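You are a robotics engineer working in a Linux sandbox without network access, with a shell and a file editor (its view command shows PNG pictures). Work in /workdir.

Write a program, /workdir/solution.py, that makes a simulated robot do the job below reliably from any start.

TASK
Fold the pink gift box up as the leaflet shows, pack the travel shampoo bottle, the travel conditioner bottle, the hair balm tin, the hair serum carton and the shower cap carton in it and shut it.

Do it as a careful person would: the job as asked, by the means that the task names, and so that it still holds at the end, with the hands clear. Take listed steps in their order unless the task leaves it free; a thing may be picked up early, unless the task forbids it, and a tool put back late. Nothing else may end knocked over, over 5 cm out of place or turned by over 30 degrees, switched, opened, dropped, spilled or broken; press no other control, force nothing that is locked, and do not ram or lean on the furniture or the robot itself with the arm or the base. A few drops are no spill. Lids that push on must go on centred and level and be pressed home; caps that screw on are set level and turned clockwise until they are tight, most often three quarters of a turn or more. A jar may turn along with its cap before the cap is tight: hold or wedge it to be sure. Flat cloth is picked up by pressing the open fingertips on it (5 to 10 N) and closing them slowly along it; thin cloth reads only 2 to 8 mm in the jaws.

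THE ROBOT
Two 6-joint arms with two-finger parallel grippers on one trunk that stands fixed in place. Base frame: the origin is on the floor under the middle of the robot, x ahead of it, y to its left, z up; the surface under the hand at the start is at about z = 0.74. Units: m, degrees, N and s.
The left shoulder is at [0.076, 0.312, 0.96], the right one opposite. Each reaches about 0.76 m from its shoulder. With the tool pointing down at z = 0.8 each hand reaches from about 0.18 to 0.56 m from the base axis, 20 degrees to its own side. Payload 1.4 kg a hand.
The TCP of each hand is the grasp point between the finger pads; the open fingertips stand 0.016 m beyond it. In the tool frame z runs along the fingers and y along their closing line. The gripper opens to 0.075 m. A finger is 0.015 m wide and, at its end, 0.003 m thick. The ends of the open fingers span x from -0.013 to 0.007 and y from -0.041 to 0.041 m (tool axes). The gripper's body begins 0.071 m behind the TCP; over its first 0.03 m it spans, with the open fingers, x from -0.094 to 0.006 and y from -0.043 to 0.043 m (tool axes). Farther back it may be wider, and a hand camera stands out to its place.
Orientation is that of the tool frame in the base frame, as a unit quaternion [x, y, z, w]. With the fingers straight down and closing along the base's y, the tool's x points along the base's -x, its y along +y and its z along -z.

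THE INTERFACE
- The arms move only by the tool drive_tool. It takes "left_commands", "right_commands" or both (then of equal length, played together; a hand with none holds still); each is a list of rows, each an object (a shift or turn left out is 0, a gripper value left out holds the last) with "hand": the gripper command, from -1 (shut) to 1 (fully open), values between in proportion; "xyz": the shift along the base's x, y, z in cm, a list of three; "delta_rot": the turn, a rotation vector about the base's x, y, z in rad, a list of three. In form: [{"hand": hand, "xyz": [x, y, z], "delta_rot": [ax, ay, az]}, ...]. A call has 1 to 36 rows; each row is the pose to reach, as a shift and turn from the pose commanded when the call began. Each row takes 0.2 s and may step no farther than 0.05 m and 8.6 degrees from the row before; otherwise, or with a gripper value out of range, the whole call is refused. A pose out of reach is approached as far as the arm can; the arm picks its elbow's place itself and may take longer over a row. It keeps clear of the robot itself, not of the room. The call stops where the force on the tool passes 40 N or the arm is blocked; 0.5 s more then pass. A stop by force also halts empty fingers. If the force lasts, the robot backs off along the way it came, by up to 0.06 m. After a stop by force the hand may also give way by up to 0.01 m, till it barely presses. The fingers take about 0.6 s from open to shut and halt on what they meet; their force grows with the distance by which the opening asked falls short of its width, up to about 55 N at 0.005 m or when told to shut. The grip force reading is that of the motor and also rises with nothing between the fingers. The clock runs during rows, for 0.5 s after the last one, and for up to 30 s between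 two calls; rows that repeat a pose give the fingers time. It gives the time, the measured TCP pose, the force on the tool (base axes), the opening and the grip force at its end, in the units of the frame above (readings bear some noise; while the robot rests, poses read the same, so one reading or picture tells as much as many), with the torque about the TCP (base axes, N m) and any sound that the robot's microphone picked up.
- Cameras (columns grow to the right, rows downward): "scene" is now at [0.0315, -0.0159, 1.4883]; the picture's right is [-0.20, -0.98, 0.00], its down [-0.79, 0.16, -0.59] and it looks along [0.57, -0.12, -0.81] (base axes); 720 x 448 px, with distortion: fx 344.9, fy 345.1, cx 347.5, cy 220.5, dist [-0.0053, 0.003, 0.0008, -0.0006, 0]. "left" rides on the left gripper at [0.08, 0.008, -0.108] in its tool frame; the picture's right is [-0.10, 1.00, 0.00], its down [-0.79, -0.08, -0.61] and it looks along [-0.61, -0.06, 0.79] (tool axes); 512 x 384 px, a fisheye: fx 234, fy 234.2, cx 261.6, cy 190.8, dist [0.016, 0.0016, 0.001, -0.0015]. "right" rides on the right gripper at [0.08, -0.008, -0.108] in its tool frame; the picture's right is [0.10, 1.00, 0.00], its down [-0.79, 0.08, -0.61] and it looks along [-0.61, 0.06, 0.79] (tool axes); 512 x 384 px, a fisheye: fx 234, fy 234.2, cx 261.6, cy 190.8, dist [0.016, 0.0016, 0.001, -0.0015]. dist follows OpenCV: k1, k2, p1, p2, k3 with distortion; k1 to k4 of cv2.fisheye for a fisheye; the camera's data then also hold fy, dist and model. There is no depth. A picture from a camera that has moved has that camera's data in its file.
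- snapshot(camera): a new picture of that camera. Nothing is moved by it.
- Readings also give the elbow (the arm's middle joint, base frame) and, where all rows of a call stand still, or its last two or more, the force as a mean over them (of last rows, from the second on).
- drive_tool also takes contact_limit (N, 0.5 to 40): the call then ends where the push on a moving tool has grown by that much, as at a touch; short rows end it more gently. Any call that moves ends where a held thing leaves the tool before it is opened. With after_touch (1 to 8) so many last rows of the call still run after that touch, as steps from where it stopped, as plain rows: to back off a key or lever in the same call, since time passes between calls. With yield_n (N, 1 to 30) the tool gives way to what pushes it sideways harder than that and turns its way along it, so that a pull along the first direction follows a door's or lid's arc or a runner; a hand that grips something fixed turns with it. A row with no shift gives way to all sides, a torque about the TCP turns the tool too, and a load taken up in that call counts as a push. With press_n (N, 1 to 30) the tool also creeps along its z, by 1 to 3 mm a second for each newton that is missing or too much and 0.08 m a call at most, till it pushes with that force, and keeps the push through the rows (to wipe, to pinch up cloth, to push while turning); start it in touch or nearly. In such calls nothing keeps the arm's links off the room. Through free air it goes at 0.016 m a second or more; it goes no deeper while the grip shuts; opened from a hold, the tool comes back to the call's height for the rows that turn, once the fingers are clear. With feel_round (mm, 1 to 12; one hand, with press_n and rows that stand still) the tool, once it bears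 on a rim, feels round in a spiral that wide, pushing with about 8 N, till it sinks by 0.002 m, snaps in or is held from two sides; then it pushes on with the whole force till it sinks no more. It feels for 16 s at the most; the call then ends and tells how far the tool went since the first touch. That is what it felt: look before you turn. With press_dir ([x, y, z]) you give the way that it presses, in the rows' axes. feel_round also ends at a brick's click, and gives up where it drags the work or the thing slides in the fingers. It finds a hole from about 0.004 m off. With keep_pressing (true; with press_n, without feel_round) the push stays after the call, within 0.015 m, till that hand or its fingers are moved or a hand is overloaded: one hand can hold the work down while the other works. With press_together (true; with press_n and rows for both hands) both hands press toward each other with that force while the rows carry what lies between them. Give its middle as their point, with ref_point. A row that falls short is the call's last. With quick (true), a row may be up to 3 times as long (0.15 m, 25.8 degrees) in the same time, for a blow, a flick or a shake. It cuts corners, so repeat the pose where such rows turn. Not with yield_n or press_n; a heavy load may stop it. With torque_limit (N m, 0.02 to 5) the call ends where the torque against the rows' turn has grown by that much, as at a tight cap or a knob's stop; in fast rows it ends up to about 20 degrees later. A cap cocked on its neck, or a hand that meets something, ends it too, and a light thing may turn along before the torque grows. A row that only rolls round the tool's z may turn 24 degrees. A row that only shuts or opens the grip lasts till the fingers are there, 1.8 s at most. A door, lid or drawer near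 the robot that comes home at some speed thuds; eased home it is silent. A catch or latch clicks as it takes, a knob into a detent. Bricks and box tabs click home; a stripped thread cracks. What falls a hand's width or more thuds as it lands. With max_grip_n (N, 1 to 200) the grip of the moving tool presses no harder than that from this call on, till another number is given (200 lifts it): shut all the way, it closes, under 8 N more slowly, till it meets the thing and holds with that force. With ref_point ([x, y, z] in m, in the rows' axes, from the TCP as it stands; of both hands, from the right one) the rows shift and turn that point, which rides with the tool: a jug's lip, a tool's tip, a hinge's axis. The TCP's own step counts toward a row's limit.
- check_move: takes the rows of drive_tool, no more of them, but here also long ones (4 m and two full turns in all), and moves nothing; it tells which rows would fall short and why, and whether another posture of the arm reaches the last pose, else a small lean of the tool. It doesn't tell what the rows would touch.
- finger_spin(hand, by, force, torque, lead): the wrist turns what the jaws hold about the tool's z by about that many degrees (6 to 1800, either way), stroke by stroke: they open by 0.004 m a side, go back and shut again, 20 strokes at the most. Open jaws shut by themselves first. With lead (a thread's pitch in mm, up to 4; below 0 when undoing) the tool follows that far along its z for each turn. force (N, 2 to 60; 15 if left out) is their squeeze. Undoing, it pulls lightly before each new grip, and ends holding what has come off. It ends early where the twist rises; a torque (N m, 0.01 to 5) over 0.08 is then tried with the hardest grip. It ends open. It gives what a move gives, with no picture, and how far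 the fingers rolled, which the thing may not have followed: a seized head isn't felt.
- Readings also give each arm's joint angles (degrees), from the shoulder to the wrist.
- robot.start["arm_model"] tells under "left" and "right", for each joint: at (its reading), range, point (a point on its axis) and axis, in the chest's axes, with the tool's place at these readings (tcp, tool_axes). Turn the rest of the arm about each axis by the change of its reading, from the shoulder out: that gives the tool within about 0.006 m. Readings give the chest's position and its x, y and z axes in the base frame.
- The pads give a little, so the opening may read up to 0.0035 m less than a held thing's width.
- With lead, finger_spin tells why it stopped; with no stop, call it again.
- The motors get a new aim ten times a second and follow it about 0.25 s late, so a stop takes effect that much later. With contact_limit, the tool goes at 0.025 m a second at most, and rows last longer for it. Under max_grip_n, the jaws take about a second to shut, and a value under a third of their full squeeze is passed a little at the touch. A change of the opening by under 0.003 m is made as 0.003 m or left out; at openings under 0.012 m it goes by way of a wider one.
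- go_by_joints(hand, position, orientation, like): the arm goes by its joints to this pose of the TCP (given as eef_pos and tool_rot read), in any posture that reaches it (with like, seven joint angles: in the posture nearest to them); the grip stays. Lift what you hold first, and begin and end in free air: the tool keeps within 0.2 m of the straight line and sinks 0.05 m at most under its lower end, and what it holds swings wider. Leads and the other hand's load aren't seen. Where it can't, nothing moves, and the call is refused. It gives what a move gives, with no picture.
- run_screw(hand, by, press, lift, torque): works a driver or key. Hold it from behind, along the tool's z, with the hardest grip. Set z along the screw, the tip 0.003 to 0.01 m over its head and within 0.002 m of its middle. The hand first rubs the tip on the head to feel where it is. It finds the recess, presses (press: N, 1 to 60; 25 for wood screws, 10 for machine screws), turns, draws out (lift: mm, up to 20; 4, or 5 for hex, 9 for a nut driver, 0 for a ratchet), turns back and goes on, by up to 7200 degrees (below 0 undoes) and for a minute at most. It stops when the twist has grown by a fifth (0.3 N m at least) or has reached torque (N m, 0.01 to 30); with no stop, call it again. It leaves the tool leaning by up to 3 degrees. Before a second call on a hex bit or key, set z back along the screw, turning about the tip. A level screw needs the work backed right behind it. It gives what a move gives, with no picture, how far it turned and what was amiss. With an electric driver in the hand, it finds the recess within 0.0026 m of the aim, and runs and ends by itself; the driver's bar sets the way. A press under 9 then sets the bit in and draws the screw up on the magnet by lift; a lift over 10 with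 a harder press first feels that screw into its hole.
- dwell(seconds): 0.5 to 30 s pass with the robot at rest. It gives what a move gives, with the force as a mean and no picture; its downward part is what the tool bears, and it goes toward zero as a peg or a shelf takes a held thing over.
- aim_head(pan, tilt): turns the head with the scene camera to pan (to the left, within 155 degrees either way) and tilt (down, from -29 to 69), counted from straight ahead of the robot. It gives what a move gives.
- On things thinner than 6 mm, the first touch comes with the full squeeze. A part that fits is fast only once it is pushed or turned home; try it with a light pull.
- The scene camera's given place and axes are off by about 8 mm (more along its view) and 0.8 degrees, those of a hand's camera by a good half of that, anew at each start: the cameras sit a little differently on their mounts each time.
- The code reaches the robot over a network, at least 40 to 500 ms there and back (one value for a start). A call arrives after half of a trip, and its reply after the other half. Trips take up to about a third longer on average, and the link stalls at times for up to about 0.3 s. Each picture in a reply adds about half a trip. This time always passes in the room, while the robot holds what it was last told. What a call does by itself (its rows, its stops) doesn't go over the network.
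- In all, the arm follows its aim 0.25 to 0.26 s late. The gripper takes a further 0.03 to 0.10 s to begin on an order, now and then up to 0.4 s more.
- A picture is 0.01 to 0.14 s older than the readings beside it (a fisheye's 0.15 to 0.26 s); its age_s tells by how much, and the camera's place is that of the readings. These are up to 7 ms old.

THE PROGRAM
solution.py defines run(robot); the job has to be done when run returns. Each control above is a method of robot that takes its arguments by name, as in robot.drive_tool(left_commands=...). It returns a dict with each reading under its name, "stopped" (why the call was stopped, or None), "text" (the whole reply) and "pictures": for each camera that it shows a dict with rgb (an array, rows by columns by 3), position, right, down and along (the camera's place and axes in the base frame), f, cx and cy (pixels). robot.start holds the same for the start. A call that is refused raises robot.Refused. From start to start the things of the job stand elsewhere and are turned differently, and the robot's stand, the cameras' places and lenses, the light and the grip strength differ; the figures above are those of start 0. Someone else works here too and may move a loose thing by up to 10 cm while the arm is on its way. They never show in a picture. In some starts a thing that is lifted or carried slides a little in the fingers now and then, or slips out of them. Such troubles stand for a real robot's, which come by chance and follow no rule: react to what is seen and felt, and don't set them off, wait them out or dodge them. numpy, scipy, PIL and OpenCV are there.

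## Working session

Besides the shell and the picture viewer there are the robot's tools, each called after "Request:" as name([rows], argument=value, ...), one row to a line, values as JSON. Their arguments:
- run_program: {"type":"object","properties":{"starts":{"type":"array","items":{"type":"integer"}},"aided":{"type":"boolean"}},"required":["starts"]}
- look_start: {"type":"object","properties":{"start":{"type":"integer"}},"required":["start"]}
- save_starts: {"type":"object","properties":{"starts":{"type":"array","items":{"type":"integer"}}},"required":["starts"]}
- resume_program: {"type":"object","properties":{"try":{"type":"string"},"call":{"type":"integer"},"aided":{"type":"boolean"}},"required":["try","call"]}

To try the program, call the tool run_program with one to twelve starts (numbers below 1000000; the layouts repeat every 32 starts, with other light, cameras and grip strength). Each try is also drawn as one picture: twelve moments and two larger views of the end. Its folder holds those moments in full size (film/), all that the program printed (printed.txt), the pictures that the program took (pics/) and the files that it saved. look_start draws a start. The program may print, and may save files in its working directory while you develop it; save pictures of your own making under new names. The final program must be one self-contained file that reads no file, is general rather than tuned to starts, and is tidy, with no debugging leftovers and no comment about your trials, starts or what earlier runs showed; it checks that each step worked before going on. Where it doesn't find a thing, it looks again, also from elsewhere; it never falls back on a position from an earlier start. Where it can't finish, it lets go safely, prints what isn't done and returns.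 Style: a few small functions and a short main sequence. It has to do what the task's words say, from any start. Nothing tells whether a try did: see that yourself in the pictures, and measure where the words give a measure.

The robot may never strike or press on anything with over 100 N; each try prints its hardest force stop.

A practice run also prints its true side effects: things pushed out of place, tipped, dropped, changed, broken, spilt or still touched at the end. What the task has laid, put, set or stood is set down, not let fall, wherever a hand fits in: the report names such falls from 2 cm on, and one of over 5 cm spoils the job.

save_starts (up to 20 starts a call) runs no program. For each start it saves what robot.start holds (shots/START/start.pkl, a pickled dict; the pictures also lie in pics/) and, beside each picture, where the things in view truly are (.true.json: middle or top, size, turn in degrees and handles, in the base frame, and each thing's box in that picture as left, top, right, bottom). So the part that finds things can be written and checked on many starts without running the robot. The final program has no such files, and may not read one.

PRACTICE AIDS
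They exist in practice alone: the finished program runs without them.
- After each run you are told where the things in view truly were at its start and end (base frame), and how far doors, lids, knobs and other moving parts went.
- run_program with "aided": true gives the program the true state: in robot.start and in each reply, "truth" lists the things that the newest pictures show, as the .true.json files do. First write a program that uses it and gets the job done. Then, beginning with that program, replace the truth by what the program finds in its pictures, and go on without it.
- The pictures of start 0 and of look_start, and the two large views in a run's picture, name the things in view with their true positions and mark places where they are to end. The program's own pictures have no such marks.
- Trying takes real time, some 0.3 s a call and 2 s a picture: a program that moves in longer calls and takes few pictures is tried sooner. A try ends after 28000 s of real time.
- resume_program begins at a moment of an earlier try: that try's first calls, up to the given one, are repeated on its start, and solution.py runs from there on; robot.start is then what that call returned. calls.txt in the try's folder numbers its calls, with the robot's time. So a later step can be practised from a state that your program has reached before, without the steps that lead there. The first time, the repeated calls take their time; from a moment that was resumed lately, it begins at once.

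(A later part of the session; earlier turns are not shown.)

View /workdir/tmp/a.png

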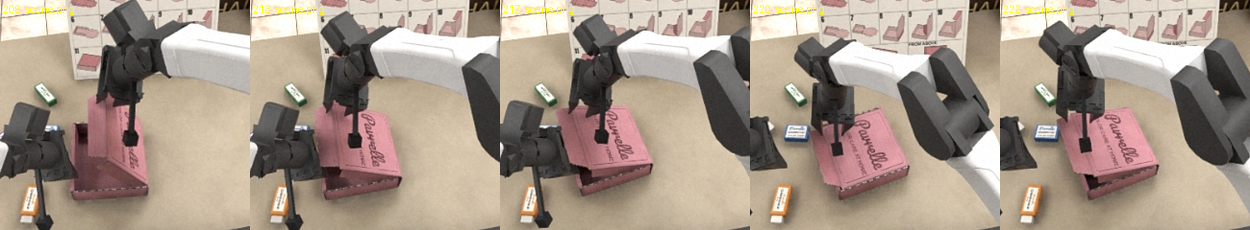

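```bash
cd /workdir; ls
```

```text
__pycache__
b_front.py
b_lid.py
b_shut.py
b_sides.py
body.py
bound.pkl
boxm.py
cal0.py
caldata.py
calib.py
calib2.py
cam.py
chk.pkl
dry
drymod.py
fing.py
fing2.py
kin.py
log.txt
mk
mot.py
opt.py
parts.py
pics
reach.py
runs
search.py
sheet.py
shots
show
solution.py
start0
tab.py
tmp
```

```bash
cd /workdir; cat mot.py; cat mk; cat dry; cat show
```

```text
import pickle,re
TIP=np.array([0,0,0.016]); STIFF=np.array([80,80,80,10,10,10.]); TABLE=0.74
LOG=open('log.txt','w')
def log(*a): print(*a,file=LOG,flush=True)
np.set_printoptions(precision=4,suppress=True,linewidth=200)
SHORT={'right side':'RS','left side':'LS','right front ear':'RF','left front ear':'LF','right back ear':'RB','left back ear':'LB','front wall':'FW','wall top':'WT','inner wall':'IW','back wall':'BW','lid':'LID','right lid wing':'RW','left lid wing':'LW','lid flap':'FL'}
def T(az,lx=0,ly=0):
    "camera side toward az; top leaning toward +x by lx, +y by ly"
    return Rx(-ly)@Ry(lx)@tool([0,0,-1],[np.cos(np.radians(az)),np.sin(np.radians(az)),0])
def ang(A,B): return np.degrees(Rot.from_matrix(A@B.T).magnitude())
def W(p=None,R=None,g=None,F=(0,0,0),M=(0,0,0)): return dict(p=p,R=R,g=g,F=F,M=M)
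class Bot:
    def __init__(s,robot,cal):
        s.th={h:np.array(cal[h]) for h in SIDE}; s.robot=robot; s.r=robot.start; s.T={}; s.note(s.r); s.aim={}; s.cmd={}
        s.o=np.zeros(3); s.B=np.eye(3); s.fold={}; s.last={}; s.moved=SIDE; s.touch=()
        for h in SIDE: s.sync(h)
        if STATE and type(robot).__name__!='Mock': s.__dict__.update(pickle.loads(STATE))
    def keep(s):
        if type(s.robot).__name__!='Mock':
            with open('state.pkl','ab') as f: pickle.dump((s.r['time'],pickle.dumps({k:getattr(s,k) for k in('aim','cmd','o','B','fold','last')})),f)
    def sync(s,h):
        s.aim[h]=(*s.world(h),np.zeros(6)); s.cmd[h]=s.read(h)
    def note(s,r):
        s.r={**s.r,**r}
        for l in r.get('text','').split('\n'):
            if re.search('sound|heard|click|microph|thud',l): log('SOUND',l)
        for t in r.get('truth',[]): s.T[t['name'].replace('pink gift box','box').replace('box ','')]=t
        return r
    def read(s,h): return np.array(s.r[h+'_eef_pos']),Rot.from_quat(s.r[h+'_tool_rot']).as_matrix()
    def world(s,h):
        p,R=true_pose(h,ik(h,*s.read(h)),s.th[h]); return p+R@TIP,R
    def pose(s,h):
        p,R=s.world(h); return s.B.T@(p-s.o),s.B.T@R
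    def nom(s,h,p,R,w=np.zeros(6)):
        q=nominal_q(h,np.asarray(p)-R@TIP,R,s.th[h])
        if q is not None and w.any(): q=q+np.degrees(jac(h,q).T@w/STIFF)
        if q is None or np.any(q<LIM[:,0]) or np.any(q>LIM[:,1]): raise ValueError(f'out of reach {h} {p} {q}')
        return fk(h,q)
    def angles(s):
        cur={t['name'].replace('pink gift box','box').replace('box ',''):t for t in s.r.get('truth',[])}
        return {v:cur[k]['now'] for k,v in SHORT.items() if k in cur}
    def state(s,tag='',hands=None):
        hands=hands or s.moved
        b=s.T['box']
        log(tag,'|',np.round((np.array(b['centre'])-s.o)@s.B*1000).astype(int),b['yaw'],b['tilt'] or '',' '.join(f"{k}{v:.0f}" for k,v in s.angles().items() if abs(v-s.last.get(k,0))>1.9 and not s.last.update({k:v})),'|',' '.join(f"{h[0]}{np.round(s.B.T@(s.world(h)[0]-s.aim[h][0])*1000).astype(int)} a{ang(s.world(h)[1],s.aim[h][1]):.0f} F{np.round(-s.B.T@s.r[h+'_contact_force']).astype(int)} o{s.r[h+'_opening']*1000:.0f}" for h in hands))
    def jump(s,h,p,R):
        p=s.o+s.B@p; R=s.B@R; n=s.nom(h,p,R); s.note(s.robot.go_by_joints(hand=h,position=list(n[0]),orientation=list(Rot.from_matrix(n[1]).as_quat()))); s.aim[h]=(p,R,np.zeros(6)); s.cmd[h]=n; s.keep()
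    def snap(s,c): return s.note(s.robot.snapshot(camera=c))['pictures'][c]
    def rows(s,ends,step,turn):
        "commanded poses from the present aims to ends"
        k=1
        for h,e in ends.items():
            a=s.aim[h]; n0,n1=s.nom(h,*a),s.nom(h,*e)
            k=max(k,np.linalg.norm(e[0]-a[0])/step,np.linalg.norm(n1[0]-n0[0])/min(.044,2*step),ang(e[1],a[1])/turn,ang(n0[1],n1[1])/8)
        mix=lambda a,e,t:(a[0]+(e[0]-a[0])*t,Rot.from_rotvec(Rot.from_matrix(e[1]@a[1].T).as_rotvec()*t).as_matrix()@a[1],a[2]+(e[2]-a[2])*t)
        for k in range(int(np.ceil(k-1e-6)),60):
            mid={h:[mix(s.aim[h],e,t) for t in np.arange(k+1)/k] for h,e in ends.items()}; new={h:[s.nom(h,*a) for a in mid[h]] for h in ends}
            if all(np.linalg.norm(u[0]-v[0])<.046 and ang(u[1],v[1])<8.2 for h in new for u,v in zip(new[h],new[h][1:])): return [{h:(new[h][i],mid[h][i]) for h in ends} for i in range(1,k+1)]
        raise ValueError('jump in path')
    def move(s,step=0.04,turn=8,hold=0,opts={},**paths):
        s.moved=list(paths); legs=[]; last=dict(s.aim)
        for i in range(max(len(v) for v in paths.values())):
            ws={h:v[min(i,len(v)-1)] for h,v in paths.items()}
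            for h,w in ws.items(): last[h]=(last[h][0] if w['p'] is None else s.o+s.B@w['p'],last[h][1] if w['R'] is None else s.B@w['R'],np.r_[s.B@w['F'],s.B@w['M']])
            legs.append(({h:last[h] for h in paths},{h:w['g'] for h,w in ws.items()}))
        for _ in range(4):
            rows=[]
            for i,(ends,g) in enumerate(legs): rows+=[(r,g,i) for r in s.rows(ends,step,turn)]; s.aim.update(ends)
            at=s.play(rows+rows[-1:]*hold,opts)
            if at is None: s.keep(); return True
            for h in SIDE: s.sync(h)
            log('STOP',s.r['stopped'][:70])
            if 'left the tool' not in s.r['stopped']: break
            legs=[({**last,**ends},g) for ends,g in legs[at:]]
        s.keep(); return False
    def play(s,rows,opts):
        for a in range(0,len(rows),36):
            args={}
            for h in rows[0][0]:
                p0,R0=s.cmd[h]; args[h+'_commands']=[]
                for r,g,i in rows[a:a+36]:
                    n=r[h][0]; row={'xyz':list(100*(n[0]-p0)),'delta_rot':list(Rot.from_matrix(n[1]@R0.T).as_rotvec())}
                    if g.get(h) is not None: row['hand']=float(np.clip(g[h]/0.0375-1,-1,1))
                    if type(s.robot).__name__=='Mock': s.robot.check(s,h,*r[h][1][:2],g.get(h))
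                    args[h+'_commands'].append(row)
                s.cmd[h]=n
            s.note(s.robot.drive_tool(**args,**opts))
            if 'short' in s.r['text']: raise ValueError([l for l in s.r['text'].split('\n') if 'short' in l])
            if s.r['stopped']:
                m=re.search(r'row (\d+)',s.r['stopped']); return rows[min(a+int(m[1])-1 if m else a+35,len(rows)-1)][2]
    def boxframe(s):
        if type(s.robot).__name__=='Mock' and s.o.any(): return
        b=s.T['box']; s.B=Rz(b['yaw']-180); s.o=np.array([*b['centre'][:2],TABLE])
V=lambda *a:np.array(a,float)
#!/usr/bin/env python3
"""./mk [run call]: build solution.py (with the Bot's state at that call of that run)"""
import sys,pickle,glob,py_compile
st=None
if len(sys.argv)>2:
    run=glob.glob('runs/'+sys.argv[1]+'*')[0]; t=float(open(run+'/calls.txt').read().split('\n')[int(sys.argv[2])-1].split()[1]); S=[]
    with open(run+'/state.pkl','rb') as f:
        try:
            while 1: S.append(pickle.load(f))
        except EOFError: pass
    k=[x for x in S if x[0]<=t+.06][-1]; st=k[1]; print('state at',k[0],'for',t)
src=''.join(open(f+'.py').read() for f in('kin','boxm','caldata','mot','body'))+f'STATE={st!r}\n'+'''_run=run
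def run(robot):
    try: _run(robot)
    except Exception as e:
        import traceback; print(repr(e),[f.lineno for f in traceback.extract_tb(e.__traceback__)])
'''
open('solution.py','w').write(src); py_compile.compile('solution.py',doraise=True)
#!/usr/bin/env python3
from drymod import *
m=Mock(*map(float,sys.argv[1:4])); runpy.run_path('solution.py')['run'](m); print('time %.0f'%m.t,'calls',m.n)
#!/usr/bin/env python3
import sys,re,argparse
from sheet import *
p=argparse.ArgumentParser(); p.add_argument('-r'); p.add_argument('-c'); p.add_argument('-w',type=int,default=480); p.add_argument('-n',type=int,default=4); p.add_argument('-p',default=''); p.add_argument('-q',action='store_true'); p.add_argument('-s',default=':'); p.add_argument('-x')
a=p.parse_args(); run='runs/'+a.r if a.r else last()
if not a.q:
    t=open(run+'/log.txt').read()
    if a.x=='l': t=re.sub(r'l\[.*?o[\d.]+ ','',t)
    if a.x=='r': t=re.sub(r'r\[.*?o[\d.]+ ','',t)
    print(re.sub(r' +',' ',t))
import os; os.path.exists("tmp/a.png") and os.remove("tmp/a.png")
f=eval(f'pics(run,a.p)[{a.s}]')
if f: sheet(f,cols=a.n,w=a.w,rot=True,crop=eval(a.c) if a.c else None); print(len(f),'pics')
```

```bash
cd /workdir; cat body.py; cat boxm.py
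```

```text
V=lambda *a:np.array(a,float)
sind=lambda a:np.sin(np.radians(a)); cosd=lambda a:np.cos(np.radians(a))
X=.0915; L=.0495; E=X+L; A=2*X+L
OTHER={'left':'right','right':'left'}
def pad(s,lean,x,y,z,f=0,fz=0,press=0,g=.075,k=0,m=0):
    "outer pad (m above its tip) at |x|,y,z; f push inward, fz lift; press = inner tip's push down"
    R=T(90,s*lean); ax=R[:,1]*np.sign(R[0,1]*s); F=V(-s*f,f*k,fz); N=V(0,0,-press); r=ax*g/2-R[:,2]*m
    return W(V(s*x,y,z)-r,R,g,F+N,np.cross(r,F)+np.cross(-ax*g/2,N))
GRIP={1:(-.055,90,-15),-1:(-.06,270,-20)}
def grip(s,F=(0,0,0),up=0,g=0,pitch=0):
    "jaws on a side wall near its back end"
    y,az,ly=GRIP[s]; Q=Rx(pitch); c=V(0,-.0866,0); return W(c+Q@(V(s*X,y,.004+up)-c),Q@T(az,0,ly),g,F)
def take(b,s):
    b.touch=('LS','RS','LB','RB','base')
    b.move(right=[grip(s,up=.07,g=.045),grip(s,up=.008,g=.045),grip(s,up=.002,g=.045),grip(s,(0,0,-3),g=.045),grip(s,(0,0,-3)),W(F=(0,0,-3)),W(F=(0,0,-3)),grip(s,(0,0,-18))],step=.03); b.state('taken'); b.touch=()
def leave(b,s): b.move(right=[grip(s),grip(s,g=.04),W(),grip(s,up=.075,g=.04)]); b.state('left')
def lost(b,h,tol=.025): return type(b.robot).__name__!='Mock' and np.linalg.norm(b.world(h)[0]-b.aim[h][0])>tol
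def raise_side(b,h,s,y,k,held,m,over=149):
    o=OTHER[h]; P=lambda lean,x,z,*a,**kw:pad(s,lean,x,y,z,*a,k=k,**kw)
    edge=lambda t,lean,f,press=0,g=.075:P(lean,X+L*cosd(t),L*sind(t)-.001-.003*(t>40),f,0,press,m=m,g=g)
    b.move(**{o:[held(8)],h:[edge(25,-3,8,2),edge(38,-12,9,3)]},turn=4); b.state('tilt'); more=0
    for t,lean,f in((52,-12,8.5),(66,-8,8),(80,-3,7),(95,0,6)):
        b.move(**{o:[held(f+more)],h:[edge(t,lean,f+more,g=.075-(t-52)/1800)]},step=.008)
        lag=s*(b.pose(h)[0]-b.B.T@(b.aim[h][0]-b.o))[0]*(type(b.robot).__name__!='Mock'); b.state(f'edge {t} f{f+more:.1f}'); more=np.clip(more+120*lag,-2,4)
    if lost(b,h,.03): raise RuntimeError('slipped')
    def on(t,f): return P(0,X+r*cosd(t)+.0014*sind(t),.0014+r*sind(t)-.0014*cosd(t),f*sind(t),f*cosd(t),g=.05)
    def where():
        p,R=b.pose(h); p=p+R[:,1]*np.sign(R[0,1]*s)*b.r[h+'_opening']/2; d=V(s*p[0]-X,p[2]-.0014)
        return np.degrees(np.arctan2(d[1],d[0])),np.linalg.norm(d)
    f=6+more; a,q=where(); r=np.clip(q-.004,.024,.035)
    for t in(110,128,over,over,over):
        b.move(**{o:[held(f*sind(t))],h:[on(t,f)]},step=.008,hold=8*(t==over)); a,q=where(); b.state(f'over {t} f{f:.1f} at {a:.0f} r{q*1000:.0f}')
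        f=np.clip(f+1.7*(t<over)+(.09 if t<over else .3)*(t-a),3,14)
    b.move(**{o:[held(2),held(0)],h:[on(130,.5*f),on(110,.2*f),on(90,0),P(0,X+.018,.04,g=.05),P(0,X+.018,.075,g=.05)]},step=.015); b.state('free')
    b.fold['RS' if s<0 else 'LS']=85
def far(b,top=45,push=8,y=-.05,yh=.05):
    hold=V(-.125,yh,.003); k=(yh-y)/.266
    P=lambda x,z,*a,lean=5,g=.06,m=0:pad(1,lean,x,y,z,*a,k=k,g=g,m=m)
    held=lambda f:W(hold,F=(f/2,-f*k/2,-23))
    arc=lambda t,up:P(A*cosd(t)-X,A*sind(t),push*cosd(t)+sind(t),cosd(t)-push*sind(t)+up,lean=5-t/2.7)
    b.move(left=[W(hold+[0,0,.04],T(90,0,5),0),W(hold+[0,0,.008]),W(),W(hold,F=(0,0,-4)),held(0)],right=[P(E+.008,.04),P(E+.008,.008),P(E+.008,.003),P(E+.008,0,0,-3)],step=.03); b.state('down')
    for i in range(4):
        b.move(left=[held(0),held(push)],right=[P(E,0,3,-3),P(E,0,push,-3)],step=.006)
        b.move(left=[held(push*.7)],right=[arc(t,2.5) for t in np.linspace(0,top,7)[1:]],hold=5); b.state('up')
        if not lost(b,'right'):
            b.move(left=[held(push)],right=[arc(t,0) for t in np.linspace(top,12,5)[1:]]); b.state('back')
            if not lost(b,'right'): break
        p=b.pose('right')[0]
        b.move(left=[held(0)],right=[P(p[0]+.06,p[2]+.02,lean=-5),P(E+.015,.06),P(E+.012,.008),P(E+.01,.003),P(E+.008,0,0,-3)]); b.state('again')
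    b.move(left=[held(0)],right=[P(A*cosd(12)-X,A*sind(12),lean=2),P(E+.012,.045,lean=4,g=.075),P(E+.012,.02,lean=7,g=.075),P(E+.01,.006,lean=7,g=.075)],step=.015); b.state('under')
    b.move(left=[held(0),held(7)],right=[P(E-.002,.008,3,lean=7,g=.075),P(E-.002,.008,7,lean=7,g=.075)],step=.006); b.state('push')
    raise_side(b,'right',1,y,k,held,.015)
    b.move(left=[W(hold),W(hold+[0,0,.03])],step=.008); b.state('released')
def near(b,y=.04,k=-.3):
    held=lambda f:grip(1,(-f/2,-f*k/2,-20)); P=lambda *a:pad(-1,2,a[0],y,*a[1:],k=k)
    take(b,1); b.move(left=[P(E+.01,.035),P(E+.01,.02),P(E+.01,.01),P(E+.01,.003),P(E+.01,0,0,-3)],step=.03); b.state('down')
    b.move(right=[held(0),held(8)],left=[P(E-.002,.001,3,-2),P(E-.002,.001,8,-2)],step=.006); b.state('push')
    raise_side(b,'left',-1,y,k,held,.013)
def earpt(s,e,t,R,f=0,gap=0,up=0,r=.04,z=.024):
    d=V(-s*sind(t),e*cosd(t),0); n=V(s*cosd(t),e*sind(t),0)
    C=np.array([(x,y*w,-h) for h,w,xs in((0,.003,(.006,-.006)),(.02,.0066,(.006,-.0236))) for x in xs for y in(1,-1)])@R.T
    c=C[np.argsort(C@n)[:3]].mean(0)
    return W(V(s*(X+.002),e*.0833,z+up)+d*(r-c@d)+n*(.0014+gap-(C@n).min()),R,0,-n*f)
def ear(b,h,s,e,R,over=152):
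    P=lambda t,*a,**k:earpt(s,e,t,R,*a,**k); name=('R' if s<0 else 'L')+('F' if e>0 else 'B'); b.touch=(name,)
    b.move(**{h:[P(0,gap=.02,up=.05),P(0,gap=.02)]})
    f=lambda t:.8+t/120
    b.move(**{h:[P(t,f(t)) for t in(0,25,50,75,100,120,135)]},step=.02); b.state('ear 135'); more=0
    for i in range(3):
        b.move(**{h:[P(over,f(over)+more)]},hold=6); n=V(s*cosd(over),e*sind(over),0)
        lag=(b.pose(h)[0]-P(over)['p'])@n; b.state(f'lag {lag*1000:.0f}'); more=np.clip(more+120*lag,-1.5,3)
    b.move(**{h:[P(135,1),P(115),P(95),P(75),P(70,gap=.005,up=.05)]},step=.02); b.fold[name]=90; b.touch=(); b.state('ear free')
def front_ears(b):
    b.move(left=[W(V(-.06,.14,.09),T(90)),W(V(-.02,.14,.09),T(225,-27,22))])
    ear(b,'left',1,1,T(225,-27,22)); leave(b,1); b.move(right=[W(V(0,-.07,.1),T(180,0,-20))]); take(b,-1)
    ear(b,'left',-1,1,T(235,8,18))
def chain(tf,tt,r):
    "point on the inner wall's outer face, and the way into that face"
    u=lambda t:V(0,cosd(t),sind(t)); n=u(tf+tt+90)
    return V(0,.0867,.0014)+.049*u(tf)+.0068*u(tf+tt/2)+r*u(tf+tt)-.0014*n,n
def lead(p,lean,g,F,m=0):
    R=T(180,0,lean); ax=R[:,1]*np.sign(R[1,1]); r=-ax*(g/2+(.003+.19*m if m else 0))-R[:,2]*m
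    return W(p-r,R,g,F,np.cross(r,F))
def front(b,m=.017):
    b.touch=('FW','WT','IW')
    b.move(right=[grip(-1),grip(-1,pitch=7,up=.003)],left=[W(V(0,.15,.09),T(180,0,22)),W(V(0,.21,.06)),W(V(0,.21,.012))],step=.025); b.state('pitched')
    edge=lambda tf,tt,F:lead(chain(tf,tt,.0465)[0],22,0,V(0,*F),m)
    b.move(left=[edge(13,4,(-2,0)),edge(13,4,(-3,0))],step=.008); b.state('push')
    b.move(left=[edge(13,6,(-3,1))],right=[grip(-1),grip(-1,(0,2,-18))]); b.state('level')
    b.move(left=[edge(30,20,(-3,1)),edge(50,30,(-3,0))],step=.012); b.state('edge')
    b.move(left=[lead(chain(70,36,.03)[0],22,0,V(0,-3,-1))],step=.01); b.state('70')
def front2(b):
    for tf,tt,r,lean,g,F in((88,45,.03,22,.04,(-2.5,-3)),(90,72,.03,22,.06,(-1.5,-5.5)),(90,100,.032,22,.06,(-1,-6)),(90,130,.035,18,.044,(-1,-7)),(90,150,.037,8,.034,(-2,-8)),(90,155,.04,0,.028,(-3,-8))):
        b.move(left=[lead(chain(tf,tt,r)[0],lean,g,V(0,*F))],step=.01); b.state(f'{tf} {tt}')
    b.move(left=[W(V(0,.0833,.016),g=0,F=(0,-3,0))],hold=3); b.state('shut')
    p=V(0,.0833,.02); b.move(left=[W(p),W(p,g=.03),W(),W(p+[0,0,.05])]); b.state('open')
    p=V(0,.081,.052); b.move(left=[W(p+[0,0,.02],T(120,0,-2),0),W(p+[0,0,.006]),W(p,F=(0,0,-3))],step=.02); b.state('on')
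    b.move(left=[W(p,F=(0,0,-16))]); b.state('pressed')
    b.move(left=[W(p),W(p+[0,0,.04],T(180),.04)]); b.state('off')
    leave(b,-1); b.touch=(); b.fold.update(FW=90,WT=90,IW=90)
def handle(F=(0,0,0),up=0,g=0,pitch=0):
    "left jaws on the front wall"
    Q=Rx(-pitch); c=V(0,.0881,0); return W(c+Q@(V(-.035,.0833,.02+up)-c),Q@T(180,-12),g,F)
def take_front(b):
    b.touch=('FW','WT','IW','LF','RF')
    b.move(left=[handle(up=.06,g=.04),handle(g=.04),handle(),W(),W(),handle((0,0,-12))],step=.03); b.state('front held'); b.touch=('RF',)
def back_ears(b):
    ear(b,'right',-1,-1,T(125,5,0)); b.move(right=[W(V(0,-.12,.1),T(110,5,-14))]); ear(b,'right',1,-1,T(110,5,-14))
def lidpt(tb,tl,r):
    u=lambda t:V(0,-cosd(t),sind(t)); n=u(tb+tl+90)
    return V(0,-.0866,.0014)+.049*u(tb)+r*u(tb+tl)-.0014*n,n,u(tb+tl)
def shove(tb,tl,lean,f=0,along=0,m=0,r=.167,gap=0,x=-.02):
    "closed fingers behind the lid"
    p,n,u=lidpt(tb,tl,r); R=T(180,-110*max(p[2]-.03,0),lean); ax=R[:,1]*np.sign(R[1,1]); F=n*f-u*along; d=ax*(.003+.22*m)-R[:,2]*m
    return W(p+[x,0,0]-n*gap-d,R,0,F,np.cross(d,F))
def raise_lid(b,m=.035):
    b.touch=('FL','LID','BW','RF')
    b.move(left=[handle(),handle(pitch=12,up=.002)],right=[W(V(0,-.2,.12),T(180,0,-30)),W(V(-.02,-.36,.1),T(180,0,-35)),W(V(-.02,-.36,.012))]); b.state('pitched')
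    edge=lambda tb,tl,*a:shove(tb,tl,-35,*a,m=m,r=.2024)
    b.move(right=[edge(7,4,0,1.5),edge(7,4,0,2.5)],step=.012); b.state('push')
    b.move(left=[handle(),handle((0,-1,-12))],right=[edge(7,4,.5,2.5)]); b.state('level')
    b.move(right=[edge(25,15,.7,2),edge(42,28,.8,1.5)],step=.025); b.state('edge')
    b.move(right=[shove(55,40,-30,1,.5),shove(64,48,-25,1)],step=.025,hold=5); b.state('face'); b.snap('scene')
    b.move(right=[shove(60,35,-25,1,r=.1),shove(70,25,-20,1,r=.05),shove(80,15,-15,2,r=.01),shove(92,10,-12,5,r=-.01)],step=.025,hold=15); b.state('over'); b.snap('scene')
    b.move(right=[shove(80,15,-20,r=.01),shove(55,20,-40,r=.03,gap=.01),shove(45,20,-40,r=.05,gap=.03),shove(45,20,-40,r=.22,gap=.03)]); b.state('upright'); b.touch=(); b.fold.update(BW=50,LID=22)
def carry(b,x,y,yaw):
    b.touch=tuple(PANELS); b.move(left=[handle(),handle(up=.004)]); b.o=V(x,y,TABLE); b.B=Rz(yaw)
    b.move(left=[handle(up=.004),handle(),handle((0,0,-12))],step=.025,turn=5); b.state('carried'); b.touch=('RF',)
def wingpt(s,t,g,along=.124,r=.033,bend=0,tb=45,tl=17):
    p,n,u=lidpt(tb,tl,along); d=V(s*cosd(t),0,0)+n*sind(t)
    return W(p+n*.0014+V(s*.0873,0,0)+d*r,T(180+t if s>0 else -t,0,tb+tl-90),g,M=np.cross(d,n*cosd(t)-V(s*sind(t),0,0))*bend)
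def wing(b,s,over=126):
    P=lambda *a,**k:wingpt(s,*a,**k); name='LW' if s>0 else 'RW'; b.fold.update(BW=45,LID=17); b.touch=('RF',name)
    b.move(right=[P(0,.075,.2),P(0,.075,tb=42,tl=15)]); b.state('wing')
    b.move(right=[P(0,0),W(),W()]); b.state('pinched')
    b.move(right=[P(t,0,bend=.06+t/700) for t in np.linspace(0,over,7)[1:]],hold=3); b.snap('scene'); b.state('rolled')
    b.move(right=[P(over-30,0,bend=.1),P(.6*over-8,0),P(.6*over-8,.04),W(),P(.6*over-8,.04,.22)]); b.state('free'); b.fold[name]=.6*over-8; b.touch=('RF',)
def flappt(tb,tl,tf,g,r=.029,F=(0,0,0),bend=0):
    p,n,u=lidpt(tb,tl,.1629); t=tb+tl+tf
    return W(p+n*.0014+V(0,-cosd(t),sind(t))*r,T(180,0,t-90),g,F,M=(-bend,0,0))
def tab(at,inward,az,t,lean=None,g=0,f=0,press=0,bend=0,r=.029,up=0):
    "outer fingertip on the outer face of a tab of the flat lid that is bent by t"
    inward=V(*inward); z=V(0,0,1); axis=np.cross(z,inward); lean=t-90 if lean is None else lean; n=inward*sind(t)+z*cosd(t)
    c=V(*at,.0014+up)+r*(z*sind(t)-inward*cosd(t))-.0014*n; d=(inward*cosd(lean)-z*sind(lean))*max(g,.0028)/2; F=n*f-z*press
    return W(c+d,Rv(axis*lean)@T(az),g,F,axis*bend+np.cross(-d,F))
def crush(b,P,name,k=0,hold=8):
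    b.move(right=[P(t,press=5,bend=.25) for t in(115,128,140)],step=.02); b.state('leant')
    b.move(right=[P(142,48,.008,6+k,3),P(146,40,.016,8+k,4-k),P(155,28,.024,9+k,5-k),P(168,12,.026,10+k,6-k),P(178,0,.026,12,12)],step=.01,turn=5,hold=hold); b.state('flat')
    b.move(right=[P(160,10,.03,5,2),P(135,10,.04,3),P(110,5,.04,1),P(95,0,.04),P(90,0,.04,up=.06)],step=.012); b.state('free'); b.fold[name]=100; b.touch=('RF',)
def flap(b,x=-.035,over=127):
    b.touch=('RF','FL','LID'); Q=lambda *a,**k:(lambda w:{**w,'p':w['p']+[x,0,0]})(flappt(*a,**k))
    b.move(right=[Q(39,13,0,.075,.08),Q(39,13,0,.075)]); b.move(right=[Q(39,13,0,0),W(),W()]); b.state('pinched'); b.fold.update(BW=0,LID=0,FL=115)
    b.move(right=[Q(30,8,30,0,bend=.1),Q(18,3,65,0,bend=.15),Q(6,0,100,0,bend=.2)],step=.025); b.state('laid')
    P=lambda *a,**k:tab((x,-.2985),(0,1,0),180,*a,**k)
    b.move(right=[P(t,press=5,bend=.25) for t in(115,over)],step=.02,hold=2); b.state('leant')
    b.move(right=[P(100,press=3,bend=.1),P(84,press=1),{**P(78,-4),'g':.04},W(),{**P(78,-4,up=.06),'g':.04}]); b.state('free'); b.fold.update(BW=0,LID=4,FL=68); b.touch=('RF',)
def crease_wing(b,s):
    P=lambda *a,**k:tab((s*.0873,-.22),(-s,0,0),270,*a,**k); name='LW' if s>0 else 'RW'; b.touch=('RF','LID',name); b.fold.update(BW=0,LID=0)
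    o=lambda up:{**P(72,-8+s*3,up=up),'g':.05}
    b.move(right=[o(.07),o(.002)],step=.03); b.move(right=[P(76,-8+s*3,up=.002),W(),W(),P(90,press=4,bend=.1)]); b.state('pinched')
    crush(b,P,name)
def straddle(tb,tl,lean,g,F=(0,0),m=.022,x=.05,gap=0):
    "rear fingertip on the lid's outer face, or its pad under the lid's end; front finger over the flap"
    c,n,u=lidpt(tb,tl,.1643); R=T(180,-110*max(c[2]-.03,0)-8*(tb+tl>100),lean); ax=R[:,1]*np.sign(R[1,1]); F=V(0,*F)
    tip=c-u*m if tb+tl>90+lean else c+R[:,2]*m
    return W(tip+[x,0,0]+ax*g/2-n*gap,R,g,F,np.cross(-ax*g/2,F))
def shut(b):
    b.touch=('FL','LID','BW','RF'); S=straddle; w=S(8,4,-42,.075)
    b.move(left=[handle(),handle(pitch=8,up=.002)],right=[{**w,'p':w['p']+d} for d in([0,-.045,.08],[0,-.045,0],[0,-.02,-.005])]); b.state('pitched')
    b.move(right=[S(8,4,-42,.075,(1,0))],step=.012); b.state('push')
    b.move(left=[handle(),handle((0,-1,-12))],right=[S(8,4,-42,.075,(1.5,.5))]); b.state('level')
    b.move(right=[S(30,10,-42,.075,(1.5,.5)),S(55,16,-45,.075,(1.2,.3)),S(72,20,-52,.075,(1,0)),S(84,20,-55,.075,(1.2,0))],step=.025); b.state('edge')
    b.move(right=[S(84,20,-55,g,(1.2,0)) for g in(.065,.055,.045,.036)]+[S(87,21,-30,.036,(1,-3.5))],step=.015); b.state('face')
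    b.move(left=[handle(),handle(g=.03),W(),handle(up=.04,g=.03),horn(-.005,.025),horn(-.012,.02)]); b.state('left off')
    b.move(right=[S(90,30,-24,.036,(.7,-2.5))],left=[horn(-.01),horn(.004)],step=.01); b.state('hooked',SIDE); b.snap('scene')
    for tl,lean,g,f in((45,-22,.04,2),(57,-22,.04,2),(63,-22,.04,2.5),(69,-24,.04,3),(75,-26,.04,4),(82,-26,.04,5)):
        b.move(right=[S(90,tl,lean,g,(.5*(tl<60),-f))],step=.012); b.state(f'{tl}',SIDE)
        if tl in(63,82): b.snap('scene')
    b.move(right=[S(90,84,-26,.04,(0,-7))]*2,left=[horn(.004,.012),horn(.02,.04)],step=.01); b.state('out',SIDE)
    b.move(right=[S(90,90,-10,.046,(0,-12))],left=[W(V(-.04,.16,.09))],hold=10); b.snap('scene'); b.state('pressed')
    b.move(right=[S(90,90,-10,.05),S(90,80,-10,.05),S(90,65,-10,.05)],step=.01,hold=10); b.snap('scene'); b.snap('left'); b.state('off')
def horn(dy=0,up=0): return W(V(-.052,.074+dy,.045+up),T(180,-22,27),0)
def run(robot):
    b=Bot(robot,CAL[0]); b.snap('scene'); b.boxframe(); b.fold.update(LS=90,RS=90,LF=90,RF=90,FW=90,WT=90,IW=90,LB=90,RB=90,BW=0,LID=4,LW=96,RW=96,FL=66)
    if type(robot).__name__=='Mock': b.jump('left',handle()['p'],handle()['R']); b.jump('right',V(0,-.25,.12),T(220,0,-20))
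    shut(b); log(b.angles())
def rect(x0,x1,y0,y1): return [(x0,y0),(x1,y0),(x1,y1),(x0,y1)]
def mirror(P): return P+[(-x,y) for x,y in P[::-1]]
PANELS={'base':(None,None,None,rect(-.0915,.0915,-.0866,.0867)),
 'FW':('base',(0,.0867),(0,1),rect(-.0915,.0915,.0867,.1357)),
 'WT':('FW',(0,.1357),(0,1),rect(-.088,.088,.1357,.1425)),
 'IW':('WT',(0,.1425),(0,1),rect(-.087,.087,.1425,.189)),
 'BW':('base',(0,-.0866),(0,-1),rect(-.0915,.0915,-.1356,-.0866)),
 'LID':('BW',(0,-.1356),(0,-1),rect(-.0873,.0873,-.2985,-.1356)),
 'FL':('LID',(0,-.2985),(0,-1),mirror([(.081,-.2985),(.07,-.338)]))}
for s,n in((-1,'R'),(1,'L')):
    flip=lambda P:[(s*x,y) for x,y in P]
    PANELS[n+'S']=('base',(s*.0915,0),(s,0),flip(rect(.0915,.141,-.0833,.0833)))
    PANELS[n+'F']=(n+'S',(0,.0833),(0,1),flip([(.0945,.0833),(.139,.0833),(.139,.125),(.13,.142),(.0945,.142)]))
    PANELS[n+'B']=(n+'S',(0,-.0833),(0,-1),flip([(.0945,-.0833),(.139,-.0833),(.139,-.121),(.128,-.138),(.0945,-.138)]))
    PANELS[n+'W']=('LID',(s*.0873,0),(s,0),flip([(.0873,-.141),(.105,-.15),(.119,-.166),(.128,-.186),(.128,-.274),(.0873,-.287)]))
def frames(fold):
    "rotation and shift that take each panel from the flat blank to its folded place"
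    out={'base':(np.eye(3),np.array([0,0,.0014]))}
    for n,(parent,at,way,_) in list(PANELS.items())[1:]:
        Q=Rv(np.cross([*way,0],[0,0,1])*fold.get(n,0)); R,t=out[parent]; at=np.array([*at,0]); out[n]=(R@Q,t+R@(at-Q@at))
    return out
```

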